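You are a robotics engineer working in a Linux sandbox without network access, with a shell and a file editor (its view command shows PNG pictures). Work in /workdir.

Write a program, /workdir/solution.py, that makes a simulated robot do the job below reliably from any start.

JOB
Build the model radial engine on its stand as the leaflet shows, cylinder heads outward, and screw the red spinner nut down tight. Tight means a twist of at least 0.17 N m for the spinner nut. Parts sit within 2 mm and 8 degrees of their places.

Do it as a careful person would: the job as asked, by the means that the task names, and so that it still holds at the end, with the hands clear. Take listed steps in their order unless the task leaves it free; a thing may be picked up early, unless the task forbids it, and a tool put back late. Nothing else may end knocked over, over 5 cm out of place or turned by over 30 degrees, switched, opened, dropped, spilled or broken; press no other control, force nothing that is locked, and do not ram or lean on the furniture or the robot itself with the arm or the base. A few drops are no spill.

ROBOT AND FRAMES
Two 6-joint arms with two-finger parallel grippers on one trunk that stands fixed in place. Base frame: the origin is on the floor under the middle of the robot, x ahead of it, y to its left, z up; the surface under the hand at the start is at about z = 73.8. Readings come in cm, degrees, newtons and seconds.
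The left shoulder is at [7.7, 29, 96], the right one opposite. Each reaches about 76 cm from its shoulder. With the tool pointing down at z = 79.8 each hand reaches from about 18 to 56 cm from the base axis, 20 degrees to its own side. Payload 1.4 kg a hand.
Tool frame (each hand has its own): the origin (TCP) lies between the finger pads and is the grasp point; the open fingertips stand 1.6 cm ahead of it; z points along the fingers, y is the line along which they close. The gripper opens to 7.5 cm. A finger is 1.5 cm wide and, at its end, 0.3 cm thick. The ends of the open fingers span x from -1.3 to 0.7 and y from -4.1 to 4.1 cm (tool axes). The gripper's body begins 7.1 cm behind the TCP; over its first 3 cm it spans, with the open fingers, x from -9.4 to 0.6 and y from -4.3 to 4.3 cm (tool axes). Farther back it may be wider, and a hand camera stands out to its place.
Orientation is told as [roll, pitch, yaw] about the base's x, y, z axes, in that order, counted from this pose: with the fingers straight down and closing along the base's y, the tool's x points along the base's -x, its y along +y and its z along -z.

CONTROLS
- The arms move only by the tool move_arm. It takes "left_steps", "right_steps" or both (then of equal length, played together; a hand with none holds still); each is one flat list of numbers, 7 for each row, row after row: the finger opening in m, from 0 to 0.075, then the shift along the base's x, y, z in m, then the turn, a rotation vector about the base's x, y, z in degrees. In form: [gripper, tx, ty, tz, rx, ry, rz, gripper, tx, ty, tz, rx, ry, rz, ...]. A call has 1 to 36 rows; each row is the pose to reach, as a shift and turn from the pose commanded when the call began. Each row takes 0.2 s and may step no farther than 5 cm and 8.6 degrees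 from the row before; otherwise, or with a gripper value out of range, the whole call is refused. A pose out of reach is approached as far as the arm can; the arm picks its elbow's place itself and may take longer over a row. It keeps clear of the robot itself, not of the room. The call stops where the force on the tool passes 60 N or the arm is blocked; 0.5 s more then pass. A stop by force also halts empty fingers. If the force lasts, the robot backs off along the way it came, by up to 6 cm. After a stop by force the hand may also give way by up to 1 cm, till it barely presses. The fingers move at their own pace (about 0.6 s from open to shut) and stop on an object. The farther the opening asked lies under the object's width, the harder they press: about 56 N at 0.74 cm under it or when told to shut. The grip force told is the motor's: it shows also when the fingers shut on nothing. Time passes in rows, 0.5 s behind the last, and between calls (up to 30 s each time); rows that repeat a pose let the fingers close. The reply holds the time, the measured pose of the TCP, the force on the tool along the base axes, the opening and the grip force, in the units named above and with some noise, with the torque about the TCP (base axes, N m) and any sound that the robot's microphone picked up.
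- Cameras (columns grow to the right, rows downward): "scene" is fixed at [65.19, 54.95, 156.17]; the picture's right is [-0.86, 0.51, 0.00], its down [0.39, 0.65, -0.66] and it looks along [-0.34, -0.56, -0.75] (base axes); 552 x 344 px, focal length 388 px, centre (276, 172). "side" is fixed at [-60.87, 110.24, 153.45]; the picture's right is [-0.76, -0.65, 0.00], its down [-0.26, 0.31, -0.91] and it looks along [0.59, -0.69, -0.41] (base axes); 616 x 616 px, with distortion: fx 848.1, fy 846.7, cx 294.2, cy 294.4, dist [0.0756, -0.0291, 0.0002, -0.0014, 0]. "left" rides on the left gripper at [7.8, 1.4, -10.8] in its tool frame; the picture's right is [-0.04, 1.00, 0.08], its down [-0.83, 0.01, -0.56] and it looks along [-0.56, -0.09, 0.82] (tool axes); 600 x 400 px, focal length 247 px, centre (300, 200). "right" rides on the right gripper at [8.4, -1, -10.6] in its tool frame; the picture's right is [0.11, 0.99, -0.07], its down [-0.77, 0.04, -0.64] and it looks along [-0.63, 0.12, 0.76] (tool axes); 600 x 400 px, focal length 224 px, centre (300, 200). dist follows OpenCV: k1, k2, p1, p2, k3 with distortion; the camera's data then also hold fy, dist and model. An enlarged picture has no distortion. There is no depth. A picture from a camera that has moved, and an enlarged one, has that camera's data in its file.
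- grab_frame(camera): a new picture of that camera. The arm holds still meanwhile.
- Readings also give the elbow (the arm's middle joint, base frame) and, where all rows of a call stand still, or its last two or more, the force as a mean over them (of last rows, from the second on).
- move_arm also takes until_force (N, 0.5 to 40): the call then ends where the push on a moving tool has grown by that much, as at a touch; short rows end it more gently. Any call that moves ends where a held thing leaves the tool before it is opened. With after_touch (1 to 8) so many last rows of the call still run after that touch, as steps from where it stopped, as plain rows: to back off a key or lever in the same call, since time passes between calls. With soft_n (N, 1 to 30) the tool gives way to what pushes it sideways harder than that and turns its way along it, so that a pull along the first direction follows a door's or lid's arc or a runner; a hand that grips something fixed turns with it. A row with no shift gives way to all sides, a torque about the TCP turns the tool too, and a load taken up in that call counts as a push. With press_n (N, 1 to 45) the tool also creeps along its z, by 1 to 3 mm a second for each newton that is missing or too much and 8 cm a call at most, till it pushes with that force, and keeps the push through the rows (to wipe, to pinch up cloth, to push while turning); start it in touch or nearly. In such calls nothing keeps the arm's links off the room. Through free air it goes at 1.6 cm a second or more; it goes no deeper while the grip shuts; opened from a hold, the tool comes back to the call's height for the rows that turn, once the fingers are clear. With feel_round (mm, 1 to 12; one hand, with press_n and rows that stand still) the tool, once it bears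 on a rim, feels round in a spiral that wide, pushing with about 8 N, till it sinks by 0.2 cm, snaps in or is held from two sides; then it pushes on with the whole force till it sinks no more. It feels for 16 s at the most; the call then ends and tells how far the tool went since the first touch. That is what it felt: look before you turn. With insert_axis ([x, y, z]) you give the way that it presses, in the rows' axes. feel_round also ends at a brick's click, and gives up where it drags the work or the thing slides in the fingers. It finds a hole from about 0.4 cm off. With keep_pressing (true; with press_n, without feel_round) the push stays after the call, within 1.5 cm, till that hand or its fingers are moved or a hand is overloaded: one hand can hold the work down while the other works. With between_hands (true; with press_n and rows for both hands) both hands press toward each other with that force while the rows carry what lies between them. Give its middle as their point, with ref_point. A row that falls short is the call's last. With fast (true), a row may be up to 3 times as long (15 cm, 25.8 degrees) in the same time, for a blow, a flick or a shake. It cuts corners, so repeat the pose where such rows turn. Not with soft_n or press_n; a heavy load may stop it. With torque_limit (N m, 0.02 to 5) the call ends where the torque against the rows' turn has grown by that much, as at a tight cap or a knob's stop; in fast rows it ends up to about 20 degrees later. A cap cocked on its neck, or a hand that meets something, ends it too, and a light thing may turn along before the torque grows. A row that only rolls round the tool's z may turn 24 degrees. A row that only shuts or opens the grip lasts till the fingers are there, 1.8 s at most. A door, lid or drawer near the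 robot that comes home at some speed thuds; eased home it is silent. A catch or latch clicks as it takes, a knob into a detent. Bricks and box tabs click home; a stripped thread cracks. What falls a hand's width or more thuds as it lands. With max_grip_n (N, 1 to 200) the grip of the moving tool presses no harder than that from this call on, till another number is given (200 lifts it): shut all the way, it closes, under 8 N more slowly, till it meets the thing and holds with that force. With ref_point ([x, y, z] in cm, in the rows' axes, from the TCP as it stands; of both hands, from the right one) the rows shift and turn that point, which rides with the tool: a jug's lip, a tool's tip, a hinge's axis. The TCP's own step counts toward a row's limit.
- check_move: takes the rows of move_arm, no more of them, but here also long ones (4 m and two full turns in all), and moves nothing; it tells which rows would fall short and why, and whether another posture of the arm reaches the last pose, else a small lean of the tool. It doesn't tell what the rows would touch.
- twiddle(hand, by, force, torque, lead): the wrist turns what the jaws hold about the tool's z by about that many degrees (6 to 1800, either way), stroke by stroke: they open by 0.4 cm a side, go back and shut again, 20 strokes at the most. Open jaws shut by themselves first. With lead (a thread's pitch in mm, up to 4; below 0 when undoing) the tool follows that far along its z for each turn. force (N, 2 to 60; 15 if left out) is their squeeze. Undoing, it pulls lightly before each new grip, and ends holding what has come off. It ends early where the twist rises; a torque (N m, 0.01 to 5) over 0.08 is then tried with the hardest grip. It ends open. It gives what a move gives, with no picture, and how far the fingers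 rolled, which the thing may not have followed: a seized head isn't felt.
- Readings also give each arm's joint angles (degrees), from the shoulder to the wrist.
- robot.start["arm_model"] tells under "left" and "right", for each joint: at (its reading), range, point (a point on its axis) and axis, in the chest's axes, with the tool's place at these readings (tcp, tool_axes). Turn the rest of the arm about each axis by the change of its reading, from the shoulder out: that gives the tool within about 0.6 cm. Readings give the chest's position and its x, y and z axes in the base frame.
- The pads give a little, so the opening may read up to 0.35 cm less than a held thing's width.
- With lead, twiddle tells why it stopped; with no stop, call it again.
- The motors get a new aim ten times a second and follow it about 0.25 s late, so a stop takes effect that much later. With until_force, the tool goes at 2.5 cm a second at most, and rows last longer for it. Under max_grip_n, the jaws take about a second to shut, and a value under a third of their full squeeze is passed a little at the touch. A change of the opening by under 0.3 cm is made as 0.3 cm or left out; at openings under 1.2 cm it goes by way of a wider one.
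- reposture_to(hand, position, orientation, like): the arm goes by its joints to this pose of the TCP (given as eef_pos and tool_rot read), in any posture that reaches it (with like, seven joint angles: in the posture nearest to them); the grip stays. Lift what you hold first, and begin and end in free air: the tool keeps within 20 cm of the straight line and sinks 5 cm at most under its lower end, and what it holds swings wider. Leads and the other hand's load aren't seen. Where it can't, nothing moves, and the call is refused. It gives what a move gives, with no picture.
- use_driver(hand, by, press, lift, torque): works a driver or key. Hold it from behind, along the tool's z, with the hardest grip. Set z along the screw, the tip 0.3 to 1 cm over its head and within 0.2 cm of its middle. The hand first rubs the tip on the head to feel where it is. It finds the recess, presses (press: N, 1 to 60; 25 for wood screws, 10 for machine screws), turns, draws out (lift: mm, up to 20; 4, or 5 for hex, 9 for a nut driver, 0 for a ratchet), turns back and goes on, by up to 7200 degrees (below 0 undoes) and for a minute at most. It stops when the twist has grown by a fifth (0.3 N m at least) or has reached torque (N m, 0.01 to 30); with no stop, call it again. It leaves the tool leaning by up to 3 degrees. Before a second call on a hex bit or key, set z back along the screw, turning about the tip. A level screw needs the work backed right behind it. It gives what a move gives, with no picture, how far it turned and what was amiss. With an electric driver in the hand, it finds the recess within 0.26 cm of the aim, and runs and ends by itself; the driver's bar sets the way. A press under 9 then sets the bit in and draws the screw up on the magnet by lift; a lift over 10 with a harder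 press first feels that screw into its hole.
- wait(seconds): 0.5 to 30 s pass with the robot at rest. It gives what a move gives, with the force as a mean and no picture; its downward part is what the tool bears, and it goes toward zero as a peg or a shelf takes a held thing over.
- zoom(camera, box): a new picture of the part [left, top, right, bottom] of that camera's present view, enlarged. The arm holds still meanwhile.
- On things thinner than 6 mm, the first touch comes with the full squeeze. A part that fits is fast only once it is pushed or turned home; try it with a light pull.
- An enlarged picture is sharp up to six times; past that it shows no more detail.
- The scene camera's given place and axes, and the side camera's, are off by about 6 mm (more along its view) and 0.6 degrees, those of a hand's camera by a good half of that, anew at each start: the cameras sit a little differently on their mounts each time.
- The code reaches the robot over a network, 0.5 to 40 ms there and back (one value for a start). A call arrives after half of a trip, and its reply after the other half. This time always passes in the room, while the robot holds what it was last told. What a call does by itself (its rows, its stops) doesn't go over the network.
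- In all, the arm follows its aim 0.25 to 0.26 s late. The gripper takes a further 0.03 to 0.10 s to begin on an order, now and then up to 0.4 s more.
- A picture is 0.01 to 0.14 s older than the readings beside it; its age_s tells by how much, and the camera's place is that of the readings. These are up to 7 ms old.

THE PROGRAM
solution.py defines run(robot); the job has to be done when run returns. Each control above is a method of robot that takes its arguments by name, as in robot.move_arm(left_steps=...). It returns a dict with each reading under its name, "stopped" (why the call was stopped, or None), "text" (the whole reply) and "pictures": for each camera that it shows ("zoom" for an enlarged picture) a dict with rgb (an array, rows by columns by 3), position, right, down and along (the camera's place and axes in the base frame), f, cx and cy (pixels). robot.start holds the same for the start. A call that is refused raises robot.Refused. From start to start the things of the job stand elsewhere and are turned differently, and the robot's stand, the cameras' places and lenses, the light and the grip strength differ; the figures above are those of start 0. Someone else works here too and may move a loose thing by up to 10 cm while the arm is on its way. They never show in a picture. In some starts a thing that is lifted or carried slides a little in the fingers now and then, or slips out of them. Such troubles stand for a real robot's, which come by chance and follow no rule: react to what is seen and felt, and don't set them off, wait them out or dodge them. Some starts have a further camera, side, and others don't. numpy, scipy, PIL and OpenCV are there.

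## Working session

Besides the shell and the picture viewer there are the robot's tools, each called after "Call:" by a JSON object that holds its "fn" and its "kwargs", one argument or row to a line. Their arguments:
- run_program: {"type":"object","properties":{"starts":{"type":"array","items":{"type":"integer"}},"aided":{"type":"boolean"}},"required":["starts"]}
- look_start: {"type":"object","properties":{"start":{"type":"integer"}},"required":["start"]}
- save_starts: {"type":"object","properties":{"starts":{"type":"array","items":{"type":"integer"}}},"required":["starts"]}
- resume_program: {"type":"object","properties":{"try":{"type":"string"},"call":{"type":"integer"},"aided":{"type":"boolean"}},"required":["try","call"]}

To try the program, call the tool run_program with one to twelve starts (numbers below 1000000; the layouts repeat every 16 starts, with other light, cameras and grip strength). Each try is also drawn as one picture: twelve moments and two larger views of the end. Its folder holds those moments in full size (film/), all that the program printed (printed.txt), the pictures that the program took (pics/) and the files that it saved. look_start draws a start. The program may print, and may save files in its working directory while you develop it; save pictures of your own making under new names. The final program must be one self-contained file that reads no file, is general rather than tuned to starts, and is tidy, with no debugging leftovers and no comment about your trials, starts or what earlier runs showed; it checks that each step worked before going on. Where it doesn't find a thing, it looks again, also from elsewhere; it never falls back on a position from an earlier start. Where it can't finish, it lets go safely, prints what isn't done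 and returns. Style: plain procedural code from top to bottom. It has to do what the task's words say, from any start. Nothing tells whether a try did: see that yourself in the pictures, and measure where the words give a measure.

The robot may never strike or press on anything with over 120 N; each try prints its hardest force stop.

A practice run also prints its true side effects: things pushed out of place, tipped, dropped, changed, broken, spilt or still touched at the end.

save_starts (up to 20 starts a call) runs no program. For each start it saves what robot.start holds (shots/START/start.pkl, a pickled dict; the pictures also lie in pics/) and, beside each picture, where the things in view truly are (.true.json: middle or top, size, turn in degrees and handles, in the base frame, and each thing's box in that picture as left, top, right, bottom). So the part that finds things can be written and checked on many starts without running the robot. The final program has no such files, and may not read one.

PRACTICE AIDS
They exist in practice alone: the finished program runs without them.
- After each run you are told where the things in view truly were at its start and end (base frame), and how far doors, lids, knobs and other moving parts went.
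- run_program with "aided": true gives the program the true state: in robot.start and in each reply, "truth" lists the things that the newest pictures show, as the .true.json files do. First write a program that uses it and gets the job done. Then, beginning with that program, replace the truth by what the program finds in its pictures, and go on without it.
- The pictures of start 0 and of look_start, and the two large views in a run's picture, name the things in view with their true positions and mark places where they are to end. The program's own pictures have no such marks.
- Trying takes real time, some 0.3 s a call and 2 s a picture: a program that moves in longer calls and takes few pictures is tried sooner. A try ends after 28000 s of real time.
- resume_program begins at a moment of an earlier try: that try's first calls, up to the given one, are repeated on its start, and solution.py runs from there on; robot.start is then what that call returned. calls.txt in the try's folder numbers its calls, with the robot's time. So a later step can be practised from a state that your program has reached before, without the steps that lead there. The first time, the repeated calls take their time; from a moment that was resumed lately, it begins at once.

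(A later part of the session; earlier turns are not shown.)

```bash
cd /workdir && cat src/g_looking.py src/h_finding.py
```

```text
# ---------------------------------------------------------------- taking pictures, and measuring the robot by the stand

def zoomed(w, arm, left, top, width):
    height = width * arm.lens.rgb.shape[0] / arm.lens.rgb.shape[1]
    part = [float(edge) for edge in (left, top, left + width, top + height)]
    view = as_view(w.robot.zoom(camera=arm.hand, box=part)["pictures"]["zoom"])
    view.pose, view.hand, view.readings = arm.tool @ arm.mount, arm.hand, arm.readings
    view.own, view.wide = gripper_bodies(arm.tool, arm.gap), False
    remember(view, arm)  #dev
    return view


def close_up(w, arm, point, radius):
    """A picture by the hand's camera of what lies within a radius of a point."""
    arm.lens.pose = arm.tool @ arm.mount
    full = np.array(arm.lens.rgb.shape[1::-1])
    depth = max(1, carry(inverse(arm.lens.pose), point)[2])
    size = full * np.clip(2 * radius * arm.lens.f / depth / full[1], 1 / 6, 1)
    left, top = np.clip(project(arm.lens, np.asarray(point)) - size / 2, 0, full - size)
    return zoomed(w, arm, left, top, size[0])


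def stitched(images):
    """Images joined from top to bottom, with their exposures levelled at the seams."""
    gains = np.cumprod([1] + [(one[-2:].mean() + 1) / (two[:2].mean() + 1) for one, two in zip(images, images[1:])])
    return np.vstack([cv2.convertScaleAbs(image, alpha=gain / gains.max()) for image, gain in zip(images, gains)])


def panorama(w, arm):
    """The two thirds of the camera's view that the gripper leaves mostly free, at three times the detail."""
    height, width = np.divide(arm.lens.rgb.shape[:2], 3)
    tiles = [[zoomed(w, arm, column * width, row * height, width) for column in range(3)] for row in range(2)]
    columns = [stitched([tile.rgb for tile in column]).swapaxes(0, 1) for column in zip(*tiles)]
    tiles[0][0].rgb, tiles[0][0].wide = np.ascontiguousarray(stitched(columns).swapaxes(0, 1)), True
    return tiles[0][0]


def aim_camera(w, arm, point, distance, bearing, tilt):
    """Brings the hand's camera to see a point from about that distance and bearing, with the tool tilted so."""
    line = arm.mount[:3, :3] @ unit((0, -0.3, 1))
    changes = product((0, -5, 5, -10, 10, 20), range(-60, 61, 15), range(-16, 41, 8))
    for farther, turn, more in sorted(changes, key=lambda change: length(np.divide(change, (6, 20, 10)))):
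        pose = spin(2, bearing + turn) @ spin(1, -tilt - more) @ POINT_DOWN
        pose[:3, 3] = point - pose[:3, :3] @ (arm.mount[:3, 3] + (distance + farther) * line)
        q, room = joints_for(arm, pose)
        if room > 4 and clearance(arm, q, arm.gap, obstacles(w))[0] > 1.8:
            return travel(w, arm, pose)
    return False


def spot_stand(w, views):
    """The stand's rough place, from the view that shows it best."""
    found = []
    for view, x, y in product(views, (32, 46, 60), range(-35, 36, 14)):
        if in_frame(view, project(view, np.array([x, y, 78]))):
            back = (view.pose[:3, 3] - (x, y, 75)) * 0.04
            found.append(search(view, w.stand_shape, [shift((x, y, 75) + k * back) for k in range(-2, 3)], 9,
                                cell=0.35)[0])
    score, pose = max(found, key=lambda one: one[0])
    note("stand spotted", score, pose[:3, 3])  #dev
    return pose if score > 0.2 else None


def measure_stand(w, view, turned=True):
    """Fits the stand in a view whose own pose is only roughly known; its turn is searched for where it's unknown."""
    back = (view.pose[:3, 3] - w.stand[:3, 3]) * 0.03
    poses = [shift(k * back) @ w.stand for k in range(-4, 5)]
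    result = fit([view], w.stand_shape, search(view, w.stand_shape, poses, 9, cell=0.25)[0][1], stiffness(3, 4),
                 slack=0.4)
    if not turned:
        turns = search(view, w.stand_shape, result.pose @ spin(2, np.arange(0, 40, 1.5)), 0.1, cell=0.1)
        result = max([fit([view], w.stand_shape, pose, stiffness(3, 4), slack=0.1) for _, pose in turns[:4]],
                     key=lambda one: one.support)
    return result


def measure_mount(arm, views):
    """Corrects the camera's place on the gripper by where it sees the fingers."""
    views = [Record(**{**vars(view), "pose": arm.mount, "own": []}) for view in views]
    pair = [FINGER.edges * np.r_[np.tile((1, side, 1), 4), 1] + np.eye(13)[1] * side * arm.gap / 2 for side in (1, -1)]
    shape = joined(*[Record(edges=edges, solids=[solid(edges[abs(edges[:, 2] - z) < half, :3])
                                                 for z, half in ((-2.9, 1.85), (0.3, 1.35))]) for edges in pair])
    depths = [shift(unit(arm.mount[:3, 3]) * k) for k in np.arange(-1.2, 1.3, 0.2)]
    starts = [pose for view in views[:2] for _, pose in search(view, shape, depths, 1.0)[:2]]
    result = max([fit(views, shape, pose, stiffness(0.3, 0.35), slack=0.12, expected=np.eye(4)) for pose in starts],
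                 key=lambda one: one.support)
    note("mount", arm.hand, offset(np.eye(4), result.pose), result.support)  #dev
    arm.mount = inverse(result.pose) @ arm.mount


def calibrate(w, views):
    """Finds the joints' errors, the stand's pose and the kit's size that explain all sightings of the stand."""
    sightings = []
    for view in views:
        result = measure_stand(w, view)
        note("sighting", view.hand, result.support, result.seen, offset(w.stand, result.pose))  #dev
        if result.support > 0.6 and result.seen > 200:
            seen = inverse(view.pose) @ result.pose
            from_tool = w.arms[view.hand].mount @ seen
            rates = np.array([offset(*tool_at(view.hand, [view.readings, view.readings + play_]) @ from_tool)
                              for play_ in 0.12 * np.eye(6)])
            doubt = rates.T @ rates + 4 * inverse(result.weights) + np.diag([0.04] * 3 + [0.1] * 3) ** 2
            sightings.append((view, seen, inverse(np.linalg.cholesky(doubt))))
    if min(sum(view.hand == hand for view, _, _ in sightings) for hand in SIDE) < 3:
        return False
    spreads = np.r_[5, 5, 2, 0.01, 0.01, 10, 0.06, np.tile([1, 1, 1, 2, 2, 2] + [0.5] * 6 + [0.2] * 3, 2)]
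    values = least_squares(calibration_misses, 0 * spreads, loss="soft_l1", max_nfev=12, args=(w, sightings, spreads))
    note("calibration", values.x * spreads, "rms", np.sqrt(np.mean(values.fun ** 2)))  #dev
    values = values.x * spreads
    w.stand = nudged(w.stand, values[:6])
    resize_kit(w, w.scale * (1 + values[6]))
    for arm, own in zip(w.arms.values(), values[7:].reshape(2, -1)):
        arm.errors, arm.mount = own[:12], nudged(np.eye(4), np.r_[0, 0, 0, own[12:]]) @ arm.mount
    take_in(w, w.reply)
    for view in views:
        tool = tool_at(view.hand, view.readings + misreading(w.arms[view.hand].errors, view.readings))
        view.pose, view.own = tool @ w.arms[view.hand].mount, gripper_bodies(tool, OPEN)
    return True


def calibration_misses(unknowns, w, sightings, spreads):
    values = unknowns * spreads
    stand, misses = nudged(w.stand, values[:6]), [unknowns]
    for hand, own in zip(w.arms, values[7:].reshape(2, -1)):
        readings, seen, weights = map(np.array, zip(*[(view.readings, *rest) for view, *rest in sightings
                                                      if view.hand == hand]))
        seen[:, :3, 3] *= 1 + values[6]
        mount = nudged(np.eye(4), np.r_[0, 0, 0, own[12:]]) @ w.arms[hand].mount
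        steps = offset(stand, tool_at(hand, readings + misreading(own, readings)) @ mount @ seen)
        misses.append((weights @ steps[:, :, None]).ravel())
    return np.concatenate(misses)


# ---------------------------------------------------------------- finding the board, the leaflet and the parts

BOARD_THICKNESS, PLAN_CELL = 0.85, 0.25
SURE, LIKELY = 0.72, 0.55


def plan_view(w, views, height, bodies):
    """The table seen from above, as the views agree on it, with the board's colour made (100, 100, 100)."""
    x, y = np.mgrid[-34:34:PLAN_CELL, -58:58:PLAN_CELL]
    points = carry(w.board, np.dstack([x, y, np.full(x.shape, height)]))
    coarse, layers = points[1::4, 1::4], []
    for view in views:
        pixels = project(view, points)
        covered = hidden(coarse.reshape(-1, 3), view.pose[:3, 3], view.own + bodies).reshape(coarse.shape[:2])
        shown = in_frame(view, pixels) & ~np.kron(ndimage.binary_dilation(covered), np.ones((4, 4), bool))
        layer = sample(cv2.blur(view.rgb, (3, 3)), pixels).astype(np.float32)
        board = shown & (np.hypot((x + 3) / 12, y / 32) < 1)
        if board.sum() > 500:
            layers.append(np.where(shown[..., None], layer * 100 / (np.median(layer[board], 0) + 1), np.inf))
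    layers = np.sort(layers, 0)
    count = np.isfinite(layers).sum(0)
    image = np.take_along_axis(layers, np.array([(count - 1) // 2, count // 2]), 0).mean(0)
    return Record(x=x, y=y, points=points, shown=count[..., 0] > 0, image=np.where(count > 0, image, 100))


def find_board(w, views):
    """The board's pose and edges: the rectangle round the stand along which the brightness drops most."""
    w.board = shift(w.stand[:3, 3])
    plan = plan_view(w, views, 0, [(w.stand_shape, w.stand)])
    light = np.where(plan.shown, np.minimum(plan.image.mean(2), 100), np.nan).astype(np.float32)
    x, y = np.arange(-29, 23, 0.2), np.arange(-52, 52, 0.2)
    grid, found = np.dstack([*np.meshgrid(x, y, indexing="ij"), np.zeros((len(x), len(y)))]), []
    for turn in np.arange(-35, 35, 0.4):
        pose = shift(w.stand[:3, 3]) @ spin(2, turn)
        image = sample(light, (carry(pose, grid) - plan.points[0, 0])[..., 1::-1] / PLAN_CELL)
        total, edges = 0, []
        for places, least, strip in ((x, 4, image[:, abs(y) < 35]), (y, 25, image[abs(x + 4) < 12].T)):
            rise = np.nan_to_num(np.clip(strip[2:] - strip[:-2], -30, 30)).mean(1)
            for side in (-1, 1):
                drop = -side * rise * (side * places[1:-1] > least)
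                total, edges = total + drop.max() * strip.shape[1], edges + [places[1 + drop.argmax()]]
        found.append((total, pose, edges))
    _, w.board, w.edges = max(found, key=lambda one: one[0])


def levelled(view, shape, pose, height):
    """The pose slid along the line of sight to a given height."""
    line = carry(pose, shape.hull.middle) - view.pose[:3, 3]
    return shift(line * (height - pose[2, 3]) / line[2]) @ pose


def find_leaflet(w, views):
    """The leaflet, which leans back behind the board, as a body."""
    views = [Record(rgb=cv2.resize(view.rgb, None, fx=0.25, fy=0.25, interpolation=cv2.INTER_AREA), pose=view.pose,
                    f=view.f / 4, centre=(view.centre + 0.5) / 4 - 0.5, own=view.own) for view in views]
    shapes = [scaled(joined(box(0, 0.2, -21.3, 21.3, 0.4, 30.7, spin(1, 30))), size) for size in np.arange(0.94, 1.07, 0.02)]
    poses = [w.board @ shift(w.edges[1] + back, 0, -BOARD_THICKNESS) @ spin(2, turn)
             for back, turn in product((1, 5, 9), range(-15, 16, 5))]
    found, belief = [], stiffness((3, 3, 0.3), (0.5, 0.5, 5))
    for shape, view in product(shapes[1::2], views):
        score, pose = search(view, shape, poses, 17, cell=0.5)[0]
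        found.append((score, shape, levelled(view, shape, pose, poses[0][2, 3])))
    found.sort(key=lambda one: -one[0])
    first = best_of(fit(views, shape, pose, belief, slack=1.0) for _, shape, pose in found[:4])
    start = shift(*first.pose[:2, 3], poses[0][2, 3]) @ spin(2, heading(first.pose))
    first = best_of(fit(views, shapes[3], start @ shift(0, aside, 0), belief, slack=1.0) for aside in range(-16, 17, 2))
    start = shift(*first.pose[:2, 3], poses[0][2, 3]) @ spin(2, heading(first.pose))
    result, shape = max([(fit(views, shape, start, belief, slack=1.0), shape) for shape in shapes],
                        key=lambda one: one[0].support)
    note("leaflet", first.support, result.support, carry(inverse(w.board), result.pose[:3, 3]))  #dev
    return (shape, result.pose) if result.support > LIKELY else None


def on_stand(w, point):
    return length(point[:2] - w.stand[:2, 3]) < PLATE_RADIUS * w.scale + 0.5 and point[2] > w.stand[2, 3] + 2.5


def floor_at(w, point):
    x, y, _ = carry(inverse(w.board), point)
    return w.stand[2, 3] - BOARD_THICKNESS * (not (w.edges[0] < x < w.edges[1] and w.edges[2] < y < w.edges[3]))


def stands_free(kind, pose, bodies):
    """Whether a part in this pose stays out of the bodies; a shaft may pass through its middle."""
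    points = kind.skin[length(kind.skin[:, :2]) > 0.8]
    return distances(carry(pose, points), bodies, 0.1).min() > -0.4


def settled(w, view, shape, pose):
    """A pose slid along the line of sight until the shape lies on the board or, beside or over its edge, the table."""
    if lean(pose) < 7:
        pose = upright(pose)
    pose = levelled(view, shape, pose, resting(shape, pose, w.stand[2, 3])[2, 3])
    corners = carry(pose, shape.hull.corners)
    support = corners[corners[:, 2].argmin()] if 1 < lean(pose) < 30 else carry(pose, shape.hull.middle)
    return levelled(view, shape, pose, resting(shape, pose, floor_at(w, support))[2, 3])


def standing_out(w, plan):
    """How much each place in a plan view differs from the bare board or table."""
    tones = np.ma.masked_where(np.dstack([~plan.shown] * 3), np.sqrt(plan.image + 4))
    within = (plan.y[0] > w.edges[2]) & (plan.y[0] < w.edges[3])
    tones[:, within] -= np.ma.median(tones[:, within], 1, keepdims=True)
    tones[:, ~within] -= np.ma.median(tones[plan.x[:, 0] > w.edges[0]][:, ~within], 0)
    tones = tones.filled(0)
    tones -= (cv2.medianBlur(np.clip(tones * 20 + 128, 0, 255).astype(np.uint8), 61) - 128.0) / 20
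    x0, x1, y0, y1 = np.add(w.edges, (-6, 14, -15, 18))
    near = (plan.x > x0) & (plan.x < x1) & (plan.y > y0) & (plan.y < y1)
    return np.minimum(length(tones - 0.5 * tones.mean(2, keepdims=True)), 1.5) * plan.shown * near


def likely_places(plan, contrast, kind):
    """Where the plan view stands out in about the colour of a kind of part, the likeliest place first."""
    tint = np.log((plan.image + 8) / (kind.colour + 8)) @ np.array([[1, -1, 0], [0, -1, 1], [0, 0.4, 0]]).T
    blobs = ndimage.grey_opening(contrast / (1 + (length(tint) / 0.25) ** 2), 2)
    blobs = ndimage.gaussian_filter(blobs, 0.7 / PLAN_CELL)
    peaks = (blobs == ndimage.maximum_filter(blobs, int(2.5 / PLAN_CELL))) & (blobs > 0.08)
    return plan.points[peaks][np.argsort(-blobs[peaks])]


def best_views(views, point, bodies, count):
    """The views that show the surroundings of a point largest and least hidden."""
    around = point + np.array(list(product((-2.5, 0, 2.5), (-2.5, 0, 2.5), (0.5,))))
    rated = []
    for view in views:
        line = view.pose[:3, 3] - point
        shown = np.mean(in_frame(view, project(view, around)) & ~hidden(around, view.pose[:3, 3], view.own + bodies))
        if shown > 0.5:
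            rated.append((shown ** 3 * line[2] / length(line) ** 2, view))
    return [view for _, view in sorted(rated, key=lambda one: -one[0])[:count]]


def measure(view, kind, pose, belief, others, slack):
    """Fits a part in a view: first its rough shape, then its fine one where that shows."""
    result = fit([view], kind.shape, pose, belief, others, slack)
    if kind.fine is kind.shape or not result.seen:
        return result
    turns = spin(2, np.arange(0, 1, 0.25) * kind.tooth) if kind.tooth else [np.eye(4)]
    fine = max([fit([view], kind.fine, result.pose @ turn, belief, others, 0.03, pose @ turn) for turn in turns],
               key=lambda one: one.support)
    return fine if fine.support > result.support - 0.1 else result


def fused(kind, results):
    """The pose that several fits agree on."""
    weights = [inverse(inverse(result.weights) + np.diag([0.15] * 3 + [1.5] * 3) ** 2) * result.support ** 6
               for result in results]
    pull = sum(weight @ offset(results[0].pose, alike(kind, result.pose, results[0].pose))
               for weight, result in zip(weights, results))
    return nudged(results[0].pose, np.linalg.solve(sum(weights) + 1e-9 * np.eye(6), pull))


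def alike(kind, pose, other):
    """Of the poses in which a part looks the same as in this one, the nearest to the other."""
    relative = inverse(pose) @ other
    turn = np.degrees(np.arctan2(relative[1, 0] - relative[0, 1], relative[0, 0] + relative[1, 1]))
    return pose @ spin(2, np.round(turn / kind.period) * kind.period if kind.period else turn)


def turns_on_table(w, kind, rests, point):
    """The ways in which a part may be turned near a point: lying level, or sloping down over an edge of the board."""
    x, y, _ = carry(inverse(w.board), point)
    board, reach = spin(2, heading(w.board)), min(half_size(kind, rests[0]) + 1, 5)
    tips = zip(np.subtract(w.edges, (x, x, y, y)), (spin(1, -14), spin(1, 14), spin(0, 14), spin(0, -14)))
    slopes = [np.eye(4)] + [board @ tip @ board.T for apart, tip in tips if abs(apart) < reach]
    return np.vstack([slope @ spin(2, np.arange(0, 360 if abs(rest[2, 2]) < 0.99 else max(kind.period, 1), 6)) @ rest
                      for rest, slope in product(rests, slopes)])


def turns_on_stand(kind):
    """The ways in which a part that fell on the stand may be turned."""
    if kind.period > 90:
        rolls = (0, 30, -30, 75, -75, 120, -120, 180) if kind.period == 360 else (0, 20, -20)
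        tilts = [spin(1, pitch) @ spin(0, roll) for pitch, roll in product((0, 15, -15, 32, -32), rolls)]
    else:
        tilts = [spin(0, roll) @ spin(2, turn) for roll, turn in product(range(0, 181, 12), range(0, kind.period or 1, 30))]
    return np.vstack([spin(2, np.arange(0, 360, 8 if kind.period else 12 / max(length(tilt[:2, 2]), 0.03))) @ tilt
                      for tilt in tilts])


def half_size(kind, turn):
    corners = carry(turn, kind.shape.hull.corners) - carry(turn, kind.shape.hull.middle)
    return length(corners[:, :2]).max()


def lodged(w, view, kind, pose):
    """A pose slid along the line of sight to the lowest place on the stand at which there is room for the part."""
    lowest = resting(kind.shape, pose, w.stand[2, 3] + PLATE_TOP * w.scale)[2, 3]
    poses = (levelled(view, kind.shape, pose, lowest + rise) for rise in np.arange(0, 12, 0.4))
    return next((one for one in poses if stands_free(kind, one, [(w.engine, w.stand)])), pose)


def match(w, views, kind, turns, point, bodies):
    """How well a kind of part, turned in one of the given ways, explains what the views show near a point."""
    shape, size, aloft = kind.shape, half_size(kind, turns[0]), on_stand(w, point)
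    poses = [shift(point - carry(turn, shape.hull.middle)) @ turn for turn in turns]
    poses = poses if aloft else [resting(shape, pose, floor_at(w, point)) for pose in poses]
    found = [(score, pose, view) for view in views[:2] for score, pose
             in search(view, shape, poses, 3 if aloft else size + 0.5, [] if aloft else bodies, max(0.07, size / 30))]
    best, tried, belief = Record(kind=kind, pose=None, score=0.0), [], stiffness((1, 1, 0.5), 8)
    for score, pose, view in sorted(found, key=lambda one: -one[0])[:30]:
        pose = lodged(w, view, kind, pose) if aloft else settled(w, view, shape, pose)
        if score > 0.1 and len(tried) < 3 + 2 * aloft and not any(close_to(pose, old, 0.8, 13) for old in tried):
            tried.append(pose)
            pose, support = confirm(views, kind, fit([view], shape, pose, belief, bodies, 0.12 + size / 30).pose, bodies)
            pose = pose if aloft else settled(w, views[0], shape, pose)
            if support > best.score and stands_free(kind, pose, bodies):
                best = Record(kind=kind, pose=pose, score=support, unseated=False)
    return best


def confirm(views, kind, pose, bodies):
    """Fits a part near a pose in each of the views; returns the pose that they agree on and how well it is borne out."""
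    results = [fit([view], kind.shape, search(view, kind.shape, [pose], 0.9, bodies)[0][1], stiffness((1, 1, 0.5), 8),
                   bodies, 0.1) for view in views]
    whole = sum(outline(Record(**{**vars(view), "own": []}), kind.shape, pose)[3].sum() for view in views)
    seen = [result.seen for result in results]
    return fused(kind, results), np.dot(seen, [result.support for result in results]) / max(sum(seen), 0.7 * whole, 70)


def as_bodies(parts):
    return [(part.kind.shape, part.pose) for part in parts]


def lacking(kind, parts):
    return kind.count - sum(part.kind is kind for part in parts)


def places_on_stand(w, kind):
    """Where on the stand to look for the part that went astray, beginning where it was last known to be."""
    if not w.astray or w.astray.kind is not kind:
        return []
    points = [carry(w.stand @ spin(2, turn), (out, 0, CASE_TOP * w.scale + 1))
              for out, step in ((0, 360), (4.2, 60), (8, 30)) for turn in range(0, 360, step)]
    return sorted(points, key=lambda point: length(point[:2] - w.astray.pose[:2, 3]))


def find_parts(w, views):
    """Finds the parts that aren't built in yet: those that still lie where they lay, then the clear matches, then the
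    best of the doubtful ones. A match counts less where a close look has failed to bear one out."""
    fixed, found, doubtful = [(w.engine, w.stand), w.leaflet], [], []
    for part in w.loose:
        near = best_views(views, part.pose[:3, 3], fixed, 3)
        pose, support = confirm(near, part.kind, part.pose, obstacles(w, part)[1:]) if near else (part.pose, 0)
        found += [part] * bool(support > SURE and close_to(part.pose, alike(part.kind, pose, part.pose), 1, 12))
    plan = plan_view(w, views, 0.6, fixed)
    contrast = standing_out(w, plan)
    for kind in sorted(w.kinds.values(), key=lambda kind: -kind.count * kind.shape.hull.radius):
        for point in [*likely_places(plan, contrast, kind), *places_on_stand(w, kind)]:
            aloft, bodies = on_stand(w, point), fixed + as_bodies(found)
            if not lacking(kind, w.built + found):
                break
            if not aloft and (sum(part.kind is kind for part in doubtful) > 12
                              or distances(point + [(0, 0, 0), (0, 0, 1.5)], bodies, 1).min() < 0.5):
                continue
            if near := best_views(views, point, fixed, 3):
                turns = turns_on_stand(kind) if aloft else turns_on_table(w, kind, kind.rests[:1], point)
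                part = match(w, near, kind, turns, point, bodies)
                if not aloft and kind.rests[1:] and part.score < SURE + 0.04 and (w.astray or part.score > 0.3):
                    fallen = match(w, near, kind, turns_on_table(w, kind, kind.rests[1:], point), point, bodies)
                    part = fallen if fallen.score > part.score + 0.02 else part
                if aloft: note("  aloft", point, part.score, part.score and (part.pose[:3, 3], int(lean(part.pose))))  #dev
                if part.pose is not None:
                    part.score -= 0.08 * sum(old.kind is kind and length(old.pose[:3, 3] - part.pose[:3, 3]) < 2
                                             for old in w.refuted)
                (found if part.score > SURE else doubtful).append(part)
    note("  doubtful", [(g.kind.name, round(float(g.score), 2), g.pose[:3, 3].round()) for g in doubtful if g.score > 0.5])  #dev
    for part in sorted(doubtful, key=lambda one: -one.score):
        if (part.score > LIKELY and lacking(part.kind, w.built + found)
                and stands_free(part.kind, part.pose, fixed + as_bodies(found))):
            found.append(part)
    return found
```

```bash
cd /workdir && cat src/i_survey.py src/j_planning.py
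```

```text
# ---------------------------------------------------------------- looking round

ROOM_BESIDE_BOARD = 19
# Viewpoints: the point looked at (ahead of the stand and toward the arm's side), distance, bearing and tilt.
STAND_VIEWS = [(0, 0, 32, -80, 20), (0, 0, 30, -25, 25), (0, 0, 34, 25, 25)]
BOARD_VIEWS = [(-3, 22, 48, 0, 0), (-3, 8, 48, -55, 10), (-3, -8, 46, 15, 5)]
FURTHER_VIEWS = [(-14, 32, 36, 0, -5), (4, 36, 38, 10, 15), (6, 14, 34, -35, 15), (-15, 6, 34, -50, -5)]


def take_views(w, viewpoints):
    """Pictures by both hands: close ones of the stand, wide ones of anything else."""
    views = []
    for arm in w.arms.values():
        side, arm.opening = SIDE[arm.hand], OPEN
        for ahead, aside, distance, bearing, tilt in viewpoints if park(w, w.arms[OTHER[arm.hand]]) else ():
            point = w.stand[:3, 3] + (ahead, side * aside, 0 if aside else 3)
            if aim_camera(w, arm, point, distance, side * bearing, tilt):
                views.append(panorama(w, arm) if aside else close_up(w, arm, point, 14))
    return views


def find_stand(w):
    """Looks over the table from on high until the stand shows, and returns the pictures."""
    views = []
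    for bearing in (20, 45, -5):
        for arm in w.arms.values():
            side = SIDE[arm.hand]
            travel(w, arm, shift(32, 24 * side, 110) @ spin(2, -bearing * side) @ spin(1, -20) @ POINT_DOWN)
            views.append(panorama(w, arm))
        w.stand = spot_stand(w, views[-2:])
        if w.stand is not None:
            result = max([measure_stand(w, view, turned=False) for view in views[-2:]], key=lambda one: one.support)
            if result.support > 0.6:
                w.stand = shift(result.pose[:3, 3]) @ spin(2, heading(result.pose))
                return views
    return None


def find_socket(w, views):
    """The pins repeat every 40 degrees; the square socket tells which way the stand is turned."""
    poses = [measure_stand(w, view).pose for view in views]
    supports = [sum(fit([view], w.stand_shape, pose @ turn, stiffness(0.02, 0.1), slack=0.02).support
                    for view, pose in zip(views, poses)) for turn in spin(2, 40 * np.arange(9))]
    note("socket", np.array(supports))  #dev
    w.stand = w.stand @ spin(2, 40 * np.argmax(supports))


def survey(w):
    """Measures robot, stand, board and leaflet, and finds the parts. Until then, all near the table counts as solid."""
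    w.furniture = [(joined(box(20, 90, -80, 80, 60, 87), box(0, 90, -80, -52, 60, 160)), np.eye(4))]
    views = find_stand(w)
    if views is None:
        return False
    w.furniture.append((joined(box(0, 30, -40, 40, 0, 38)), shift(w.stand[:3, 3] + (9, 0, 0)) @ spin(1, 20)))
    for viewpoints in (BOARD_VIEWS[:2] + STAND_VIEWS + BOARD_VIEWS[2:], STAND_VIEWS + FURTHER_VIEWS):
        views += take_views(w, viewpoints)
        for arm in w.arms.values():
            measure_mount(arm, [arm.lens] + [view for view in views if view.hand == arm.hand][:3])
        if calibrate(w, views):
            wide = [view for view in views if view.wide]
            find_socket(w, [view for view in views if not view.wide] or wide)
            find_board(w, wide)
            w.leaflet = find_leaflet(w, wide)
            if w.leaflet:
                table = joined(box(*w.edges, -2, 0), box(w.edges[0] - 6, 60, -90, 90, -12, -BOARD_THICKNESS),
                               box(-60, 60, -90, w.edges[2] - ROOM_BESIDE_BOARD, -12, 90))
                w.furniture = [(table, w.board), (w.stand_shape, w.stand), w.leaflet]
                w.engine = w.stand_shape
                w.loose = find_parts(w, wide)
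                if any(lacking(kind, w.loose) for kind in w.kinds.values()):
                    w.loose = find_parts(w, wide + take_views(w, FURTHER_VIEWS))
                return True
    return False


def follow_stand(w, views):
    """Where the stand is no longer seen in its place, finds it anew; what is built on it goes along."""
    views, belief, results = best_views(views, carry(w.stand, (0, 0, CASE_TOP)), [], 3), stiffness((1, 1, 0.3), (1, 1, 5)), []
    for view in views:
        found = search(view, w.engine, w.stand @ spin(2, np.arange(-40, 41, 2)), 12, cell=0.15)[:6]
        starts = [w.stand] + [levelled(view, w.engine, pose, w.stand[2, 3]) for _, pose in found]
        fits = [fit([view], w.engine, pose, belief, slack=0.25) for pose in starts]
        results.append(max(fits, key=lambda one: one.support + 0.04 * close_to(one.pose, w.stand, 1, 8)))
    best = max(results, key=lambda one: one.support, default=None)
    if best and best.support > 0.6 and not any(close_to(result.pose, w.stand, 0.5, 2.5) for result in results):
        steps = [offset(w.stand, result.pose) for result in results if close_to(result.pose, best.pose, 1.5, 6)]
        change = nudged(w.stand, np.mean(steps, 0) * (1, 1, 0, 0, 0, 1)) @ inverse(w.stand)
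        note("STAND MOVED", np.array(steps), best.support)  #dev
        w.stand = change @ w.stand
        w.furniture[1] = (w.stand_shape, w.stand)
        for part in w.built:
            part.pose = change @ part.pose


def look_again(w):
    """Finds the stand and all loose parts anew, from further places where some are in doubt."""
    views, scatter = [], np.random.default_rng(int(w.reply["t"]))
    note("LOOK AGAIN")  #dev
    for viewpoints in (BOARD_VIEWS, FURTHER_VIEWS):
        views += take_views(w, viewpoints + scatter.uniform(-1, 1, (len(viewpoints), 5)) * (2, 2, 3, 12, 4))
        follow_stand(w, views)
        w.loose = find_parts(w, views)
        if not any(lacking(kind, w.built + [part for part in w.loose if part.score > SURE]) for kind in w.kinds.values()):
            break
    note("  found", [(p.kind.name, p.pose[:3, 3].round(1).tolist(), int(lean(p.pose)), round(float(p.score), 2)) for p in w.loose if not hasattr(p, "old")]); [setattr(p, "old", 1) for p in w.loose]  #dev


# ---------------------------------------------------------------- planning how to take a part and where to put it

PLAY, HOVER, LIFT = 1.1, 5.0, 3.5
ABOVE_CASE = {"crankshaft": -SOCKET_DEPTH, "brass gear": 0, "ignition ring": 0, "gear cover": 1.3, "steel gear": 2.7,
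              "nose case": 3.8, "spacer": 5.2, "propeller": 6.3, "spinner nut": 7.7}
ANY_PITCH, STEEP, FAR_REACHING = np.arange(-180, 180, 7.5), np.arange(-45, 61, 7.5), np.r_[-45:30:7.5, 30:49:3, 54, 60]
# Each hold: the point between the pads, how far the tips reach past it, the width, yaws, rolls, pitches, and a cost.
HOLDS = {
    "crankshaft": [((0, 0, 4.0), 0.9, 0.99, range(0, 90, 15), [0], ANY_PITCH, 0),
                   ((0, 0, 6.0), 0.9, 0.99, range(0, 90, 15), [0], ANY_PITCH, 1.5)],
    "cylinder": [((1.2, 0, BARREL_HEIGHT), 0.9, 2.78, (0, 180), (-8, 0, 8), FAR_REACHING, 0),
                 ((1.2, 0, BARREL_HEIGHT), 0.6, 2.78, (0, 180), (-15, 15), FAR_REACHING, 0.3),
                 ((1.2, 0, BARREL_HEIGHT), 0.5, 2.78, (0, 180), (-20, 20), FAR_REACHING, 1.2),
                 ((1.2, 0, BARREL_HEIGHT), 0.5, 2.78, (0, 180), (-27, 27), STEEP, 5),
                 ((1.2, 0, 1.5), 0.6, 3.0, (0, 180), (-98, -90, -82, 82, 90, 98), FAR_REACHING, 2),
                 ((0, 0, 1.7), 0.7, 5.4, (90, 270), [0], ANY_PITCH, 2)],
    "brass gear": [((0, 0, 0.85), 0.55, 5.82, [0], [0], STEEP, 0)],
    "ignition ring": [((0, side * 3.5, 1.05), 0.55, 0.99, [0], [0], STEEP, 0) for side in (1, -1)],
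    "gear cover": [((0, 0, 0.7), 0.45, 5.4, [0], [0], ANY_PITCH, 0)],
    "steel gear": [((0, 0, 0.8), 0.55, 3.4, [0], [0], ANY_PITCH, 0)],
    "nose case": [((0, 0, 0.7), 0.45, 4.0, [0], [0], ANY_PITCH, 0)],
    "spacer": [((0, 0, 0.8), 0.55, 2.2, [0], [0], ANY_PITCH, 0)],
    "propeller": [((0, 0, 0.85), 0.55, 2.8, (0, 180), [0], STEEP, 0),
                  ((0, 0, 0.85), 0.55, 2.8, (-20, 20, 160, 200), [0], STEEP, 0.5)],
    "spinner nut": [((0, 0, 0.75), 0.5, 2.61, [0], [0], ANY_PITCH, 0)]}


def grasps_for(w, holds):
    """The ways to hold a part, each with the tool's pose in the part's frame."""
    grasps = []
    for point, past, width, yaws, rolls, pitches, cost in holds:
        for yaw, roll, pitch in product(yaws, rolls, pitches):
            tool = spin(1, -pitch) @ POINT_DOWN @ shift(0, 0, past - 1.6)
            excess = max(0, -carry(tool, FINGER.solids[1].corners)[:, 2].min() - past) * (abs(pitch) < 61)
            tool = shift(np.multiply(point, w.scale)) @ spin(0, roll) @ spin(2, yaw) @ shift(0, 0, excess) @ tool
            grasps.append(Record(tool=tool, width=width * w.scale, opening=min(OPEN, width * w.scale + PLAY), cost=cost))
    return grasps


def obstacles(w, without=None):
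    return w.furniture + as_bodies(part for part in w.built + w.loose if part is not without)


def free_seats(w, kind):
    """Where a part may end, the hardest to reach first, with the heights above that at which it comes in, meets its
    guide and is let go."""
    if kind.name == "cylinder":
        poses = w.stand @ spin(2, PIN_ANGLES) @ shift(CYLINDER_OUT * w.scale, 0, PLATE_TOP * w.scale)
        poses = [pose for pose in poses if all(length(pose[:3, 3] - part.pose[:3, 3]) > 2 for part in w.built)]
        poses.sort(key=lambda pose: -min(length(pose[:3, 3] - shoulder) for shoulder in SHOULDER.values()))
        rim, above = PIN_HEIGHT, 2.1
    else:
        turns = np.arange(0, 180 if kind.name == "propeller" else 1, 20)
        poses = w.stand @ spin(2, turns) @ shift(0, 0, (CASE_TOP + ABOVE_CASE[kind.name]) * w.scale)
        rim = above = SOCKET_DEPTH if kind.name == "crankshaft" else SHAFT_LENGTH - SOCKET_DEPTH - ABOVE_CASE[kind.name]
    short = {"ignition ring": 0.95, "spinner nut": 0.72}.get(kind.name, 0)
    return [Record(pose=pose, above=above * w.scale, rim=rim * w.scale, short=short * w.scale, cost=2.5 * (k > 0),
                   part=None, seat=True) for k, pose in enumerate(poses)]


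def seats_for(w, kind):
    """The seats to choose from now: the cylinders go in one by one from the far side."""
    return free_seats(w, kind)[:1 if kind.count > 1 else None]


def lying_place(w, part):
    """Where a part lies, and how far it has to be lifted straight up from there."""
    out, height = length(part.pose[:2, 3] - w.stand[:2, 3]), part.pose[2, 3] - w.stand[2, 3]
    round_shaft = len(w.built) > 0 and out < (3 if part.kind.name == "ignition ring" else 0.8)
    above = max(LIFT, round_shaft * ((CASE_TOP - SOCKET_DEPTH + SHAFT_LENGTH) * w.scale + 1.5 - height))
    return Record(pose=part.pose, above=above, short=0.0, cost=0.0, part=part, seat=False)


def spare_places(w, parts, askew):
    """Free places on the board where a part can be put down and taken anew: upright or, if need be, also askew."""
    kind = parts[0].kind
    grid = np.array(list(product(np.arange(w.edges[0] + 4, w.edges[1] - 4), np.arange(w.edges[2] + 4, w.edges[3] - 4))))
    points = carry(w.board, np.c_[grid, np.zeros(len(grid))])
    others = [part for part in w.loose if len(parts) > 1 or part is not parts[0]]
    free = distances(points + (0, 0, 0.8), [(w.stand_shape, w.stand @ shift(0, 0, -2))] + as_bodies(others), 7)
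    spots = {np.argmin(length(points[:, :2] - wish) - 5 * free) for wish in product((30, 40), range(-30, 31, 15))}
    tipped = [resting(kind.shape, spin(axis, angle)) for axis, angle in product((0, 1), (-14, 14))]
    return [Record(pose=shift(points[k]) @ spin(2, turn) @ rest, above=LIFT, short=0.0, part=None, seat=False,
                   cost=0.4 * (7 - free[k]) + 2 * (lean(rest) > 1))
            for k, rest in product(spots, kind.rests + tipped if askew else kind.rests[:1])
            for turn in range(0, 360 if lean(rest) > 1 else max(1, kind.period), 30)]


def way_out(tool):
    """The direction nearest to straight up in which open fingers slide off a part."""
    return unit((0, 0, 1) - tool[..., :3, 1] * tool[..., 2:3, 1])


def reach_cost(w, arm, tools, place, least=2.5):
    """Prefers postures away from the joints' limits, a tool that points down, and poses that haven't failed before."""
    stops = [tools, raised(tools, (0, 0, place.above + 1.5)), raised(tools, HOVER * way_out(tools))]
    room = joints_for(arm, np.array(stops))[1].min(0)
    slant = 180 - lean(tools)
    corners = np.vstack([PALM.solids[0].corners, arm.mount[:3, 3], (-9.8, 3, -5.2), (-9.8, -3, -5.2)])
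    lowest = (tools[..., 2, :3] @ corners.T).min(-1) + tools[..., 2, 3] - w.stand[2, 3]
    possible = (room > least) & (slant < 95) & (lowest > (-BOARD_THICKNESS if place.part else 0.2))
    cost = np.where(possible, 40 / np.maximum(room, 1) ** 1.5 + (slant / 35) ** 2, np.inf)
    for failed in arm.failed:
        cost += 4 * np.exp(-(((tools - failed) / (0.6, 0.6, 0.6, 3)) ** 2).sum((-1, -2)))
    return cost


def crowding_cost(w, arm, kind, grasp, tool, place, leeway=0.0):
    """Prefers grasps that leave room around the hand; infinite where hand or part would touch something."""
    tool = raised(tool, (0, 0, place.short))
    pose = tool @ inverse(grasp.tool)
    bodies = obstacles(w, place.part)
    stops = [raised(tool, height * way_out(tool)) for height in (0, 0.7, 2.5, HOVER, max(HOVER, place.above))]
    q = joints_for(arm, np.array(stops))[0]
    free = clearance(arm, q, grasp.opening, bodies) + leeway
    if min(free.min(), clearance(arm, q[:3], grasp.opening, [(kind.shape, pose)]).min() + 2 * leeway) < 0:
        return np.inf
    least = free[1:].min()
    if not place.seat and place.part is None:
        least = min(least, distances(carry(pose, kind.skin), bodies[1:], 2).min() - 0.8)
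    return 6 * max(0.0, 0.75 - least) if least >= 0 else np.inf


def cheapest_route(costs, extra, lying, goal):
    """The legs (from, grasp, to) of the cheapest way to a goal, given the cost of each grasp at each place."""
    reached, steps, best, route = np.where(lying, extra, np.inf), [], np.inf, None
    for _ in range(4):
        taking = reached[:, None] + costs
        putting = taking.min(0) + costs
        steps.append((taking.argmin(0), putting.argmin(1)))
        reached = np.where(lying, np.inf, putting.min(1) + extra + 3)
        end = np.where(goal, reached, np.inf).argmin()
        if goal[end] and reached[end] < best:
            best, route = reached[end], []
            for origins, grasps in steps[::-1]:
                route.insert(0, (origins[grasps[end]], grasps[end], end))
                end = route[0][0]
        reached[goal] = np.inf
        if reached.min() + 3 > best:
            break
    return route


def plan(w, parts, askew=False, leeway=0.0, aside=False):
    """The next leg on the best way to bring one of these like parts to its seat, directly or by way of the board,
    or only aside."""
    kind = parts[0].kind
    spares = spare_places(w, parts, askew)
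    if aside:
        goals, spares = [place for place in spares if length(place.pose[:3, 3] - parts[0].pose[:3, 3]) > 10], []
    else:
        goals = seats_for(w, kind)
    places = [lying_place(w, part) for part in parts] + goals + spares
    role, extra = np.repeat((0, 1, 2), (len(parts), len(goals), len(spares))), np.array([place.cost for place in places])
    grasps = grasps_for(w, HOLDS[kind.name])
    tools = spin(2, np.arange(0, 360, kind.period or 15))[:, None] @ np.array([grasp.tool for grasp in grasps])
    choices = list(product(w.arms.values(), grasps))
    costs = np.array([np.hstack([reach_cost(w, arm, place.pose @ tools, place) for arm in w.arms.values()])
                      for place in places])
    costs += [grasp.cost for _, grasp in choices]
    if kind.name == "spinner nut" and not aside:
        costs[len(parts)] += 25 / np.maximum(np.isfinite(costs[len(parts)]).sum(0), 1)
    least, checked = costs.min(1), set()
    while (route := cheapest_route(least, extra, role == 0, role == 1)) and len(checked) < 8000:
        ends = [(place, costs[place, :, choice].argmin(), choice) for start, choice, end in route for place in (start, end)]
        if checked.issuperset(ends):
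            (start, start_turn, choice), (end, end_turn, _) = ends[:2]
            arm, grasp = choices[choice]
            note("plan", kind.name, len(checked), places[start].pose[:2, 3], [(choices[c][0].hand[0], round(float(costs[p, t, c]), 1), int(180 - lean(places[p].pose @ tools[t, c % len(grasps)]))) for p, t, c in ends], "ASKEW" * askew, "ASIDE" * aside, leeway or "")  #dev
            return Record(arm=arm, grasp=grasp, part=places[start].part, place=places[end], aside=aside,
                          take=places[start].pose @ tools[start_turn, choice % len(grasps)],
                          put=places[end].pose @ tools[end_turn, choice % len(grasps)])
        for place, turn, choice in sorted(set(ends) - checked):
            checked.add((place, turn, choice))
            arm, grasp = choices[choice]
            tool = places[place].pose @ tools[turn, choice % len(grasps)]
            cost = crowding_cost(w, arm, kind, grasp, tool, places[place], leeway)
            costs[place, turn, choice] += cost
            least[place, choice] = costs[place, :, choice].min()
            if cost > 1:
                break
    return None


def next_leg(w, kind):
    """What to move next to get a part of this kind seated: one that fell on the stand first, a neighbour at worst."""
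    parts = [part for part in w.loose if part.kind is kind]
    parts = [part for part in parts if on_stand(w, part.pose[:3, 3])] or parts
    if not parts:
        return None
    leg = plan(w, parts) or plan(w, parts, askew=True) or plan(w, parts, askew=True, leeway=0.3)
    for other in sorted(w.loose, key=lambda other: distances(parts[0].pose[None, :3, 3], as_bodies([other]), 50)[0]):
        if not leg and other is not parts[0] and distances(parts[0].pose[None, :3, 3], as_bodies([other]), 9)[0] < 7:
            leg = plan(w, [other], aside=True)
    return leg


def replan(w, leg, seat_allowed):
    """Settles where the held part goes, now that it is known how it really sits in the fingers."""
    arm, kind = leg.arm, leg.part.kind
    leg.grasp.tool = inverse(leg.part.in_hand)
    turns = spin(2, np.arange(0, 360, kind.period or 7.5))
    for places in ([leg.place], seats_for(w, kind), spare_places(w, [leg.part], False), spare_places(w, [leg.part], True)):
        options, best = [], np.inf
        for place in places:
            if seat_allowed or not place.seat:
                tools = place.pose @ turns @ leg.grasp.tool
                costs = reach_cost(w, arm, tools, place, 1.5) + length(offset(leg.put, tools)[:, 3:]) / 30
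                options += [(cost + place.cost, tool, place) for cost, tool in zip(costs, tools)]
        for cost, tool, place in sorted(options, key=lambda option: option[0])[:400]:
            if cost < best and (cost := cost + crowding_cost(w, arm, kind, leg.grasp, tool, place, 0.3)) < best:
                best, leg.put, leg.place = cost, tool, place
        if best < np.inf:
            if kind.name == "spinner nut" and leg.place.seat:
                leg.put = [*stroke_for(w, arm, leg.place.pose, leg.grasp), leg.put][0]
            return True
    return False
```

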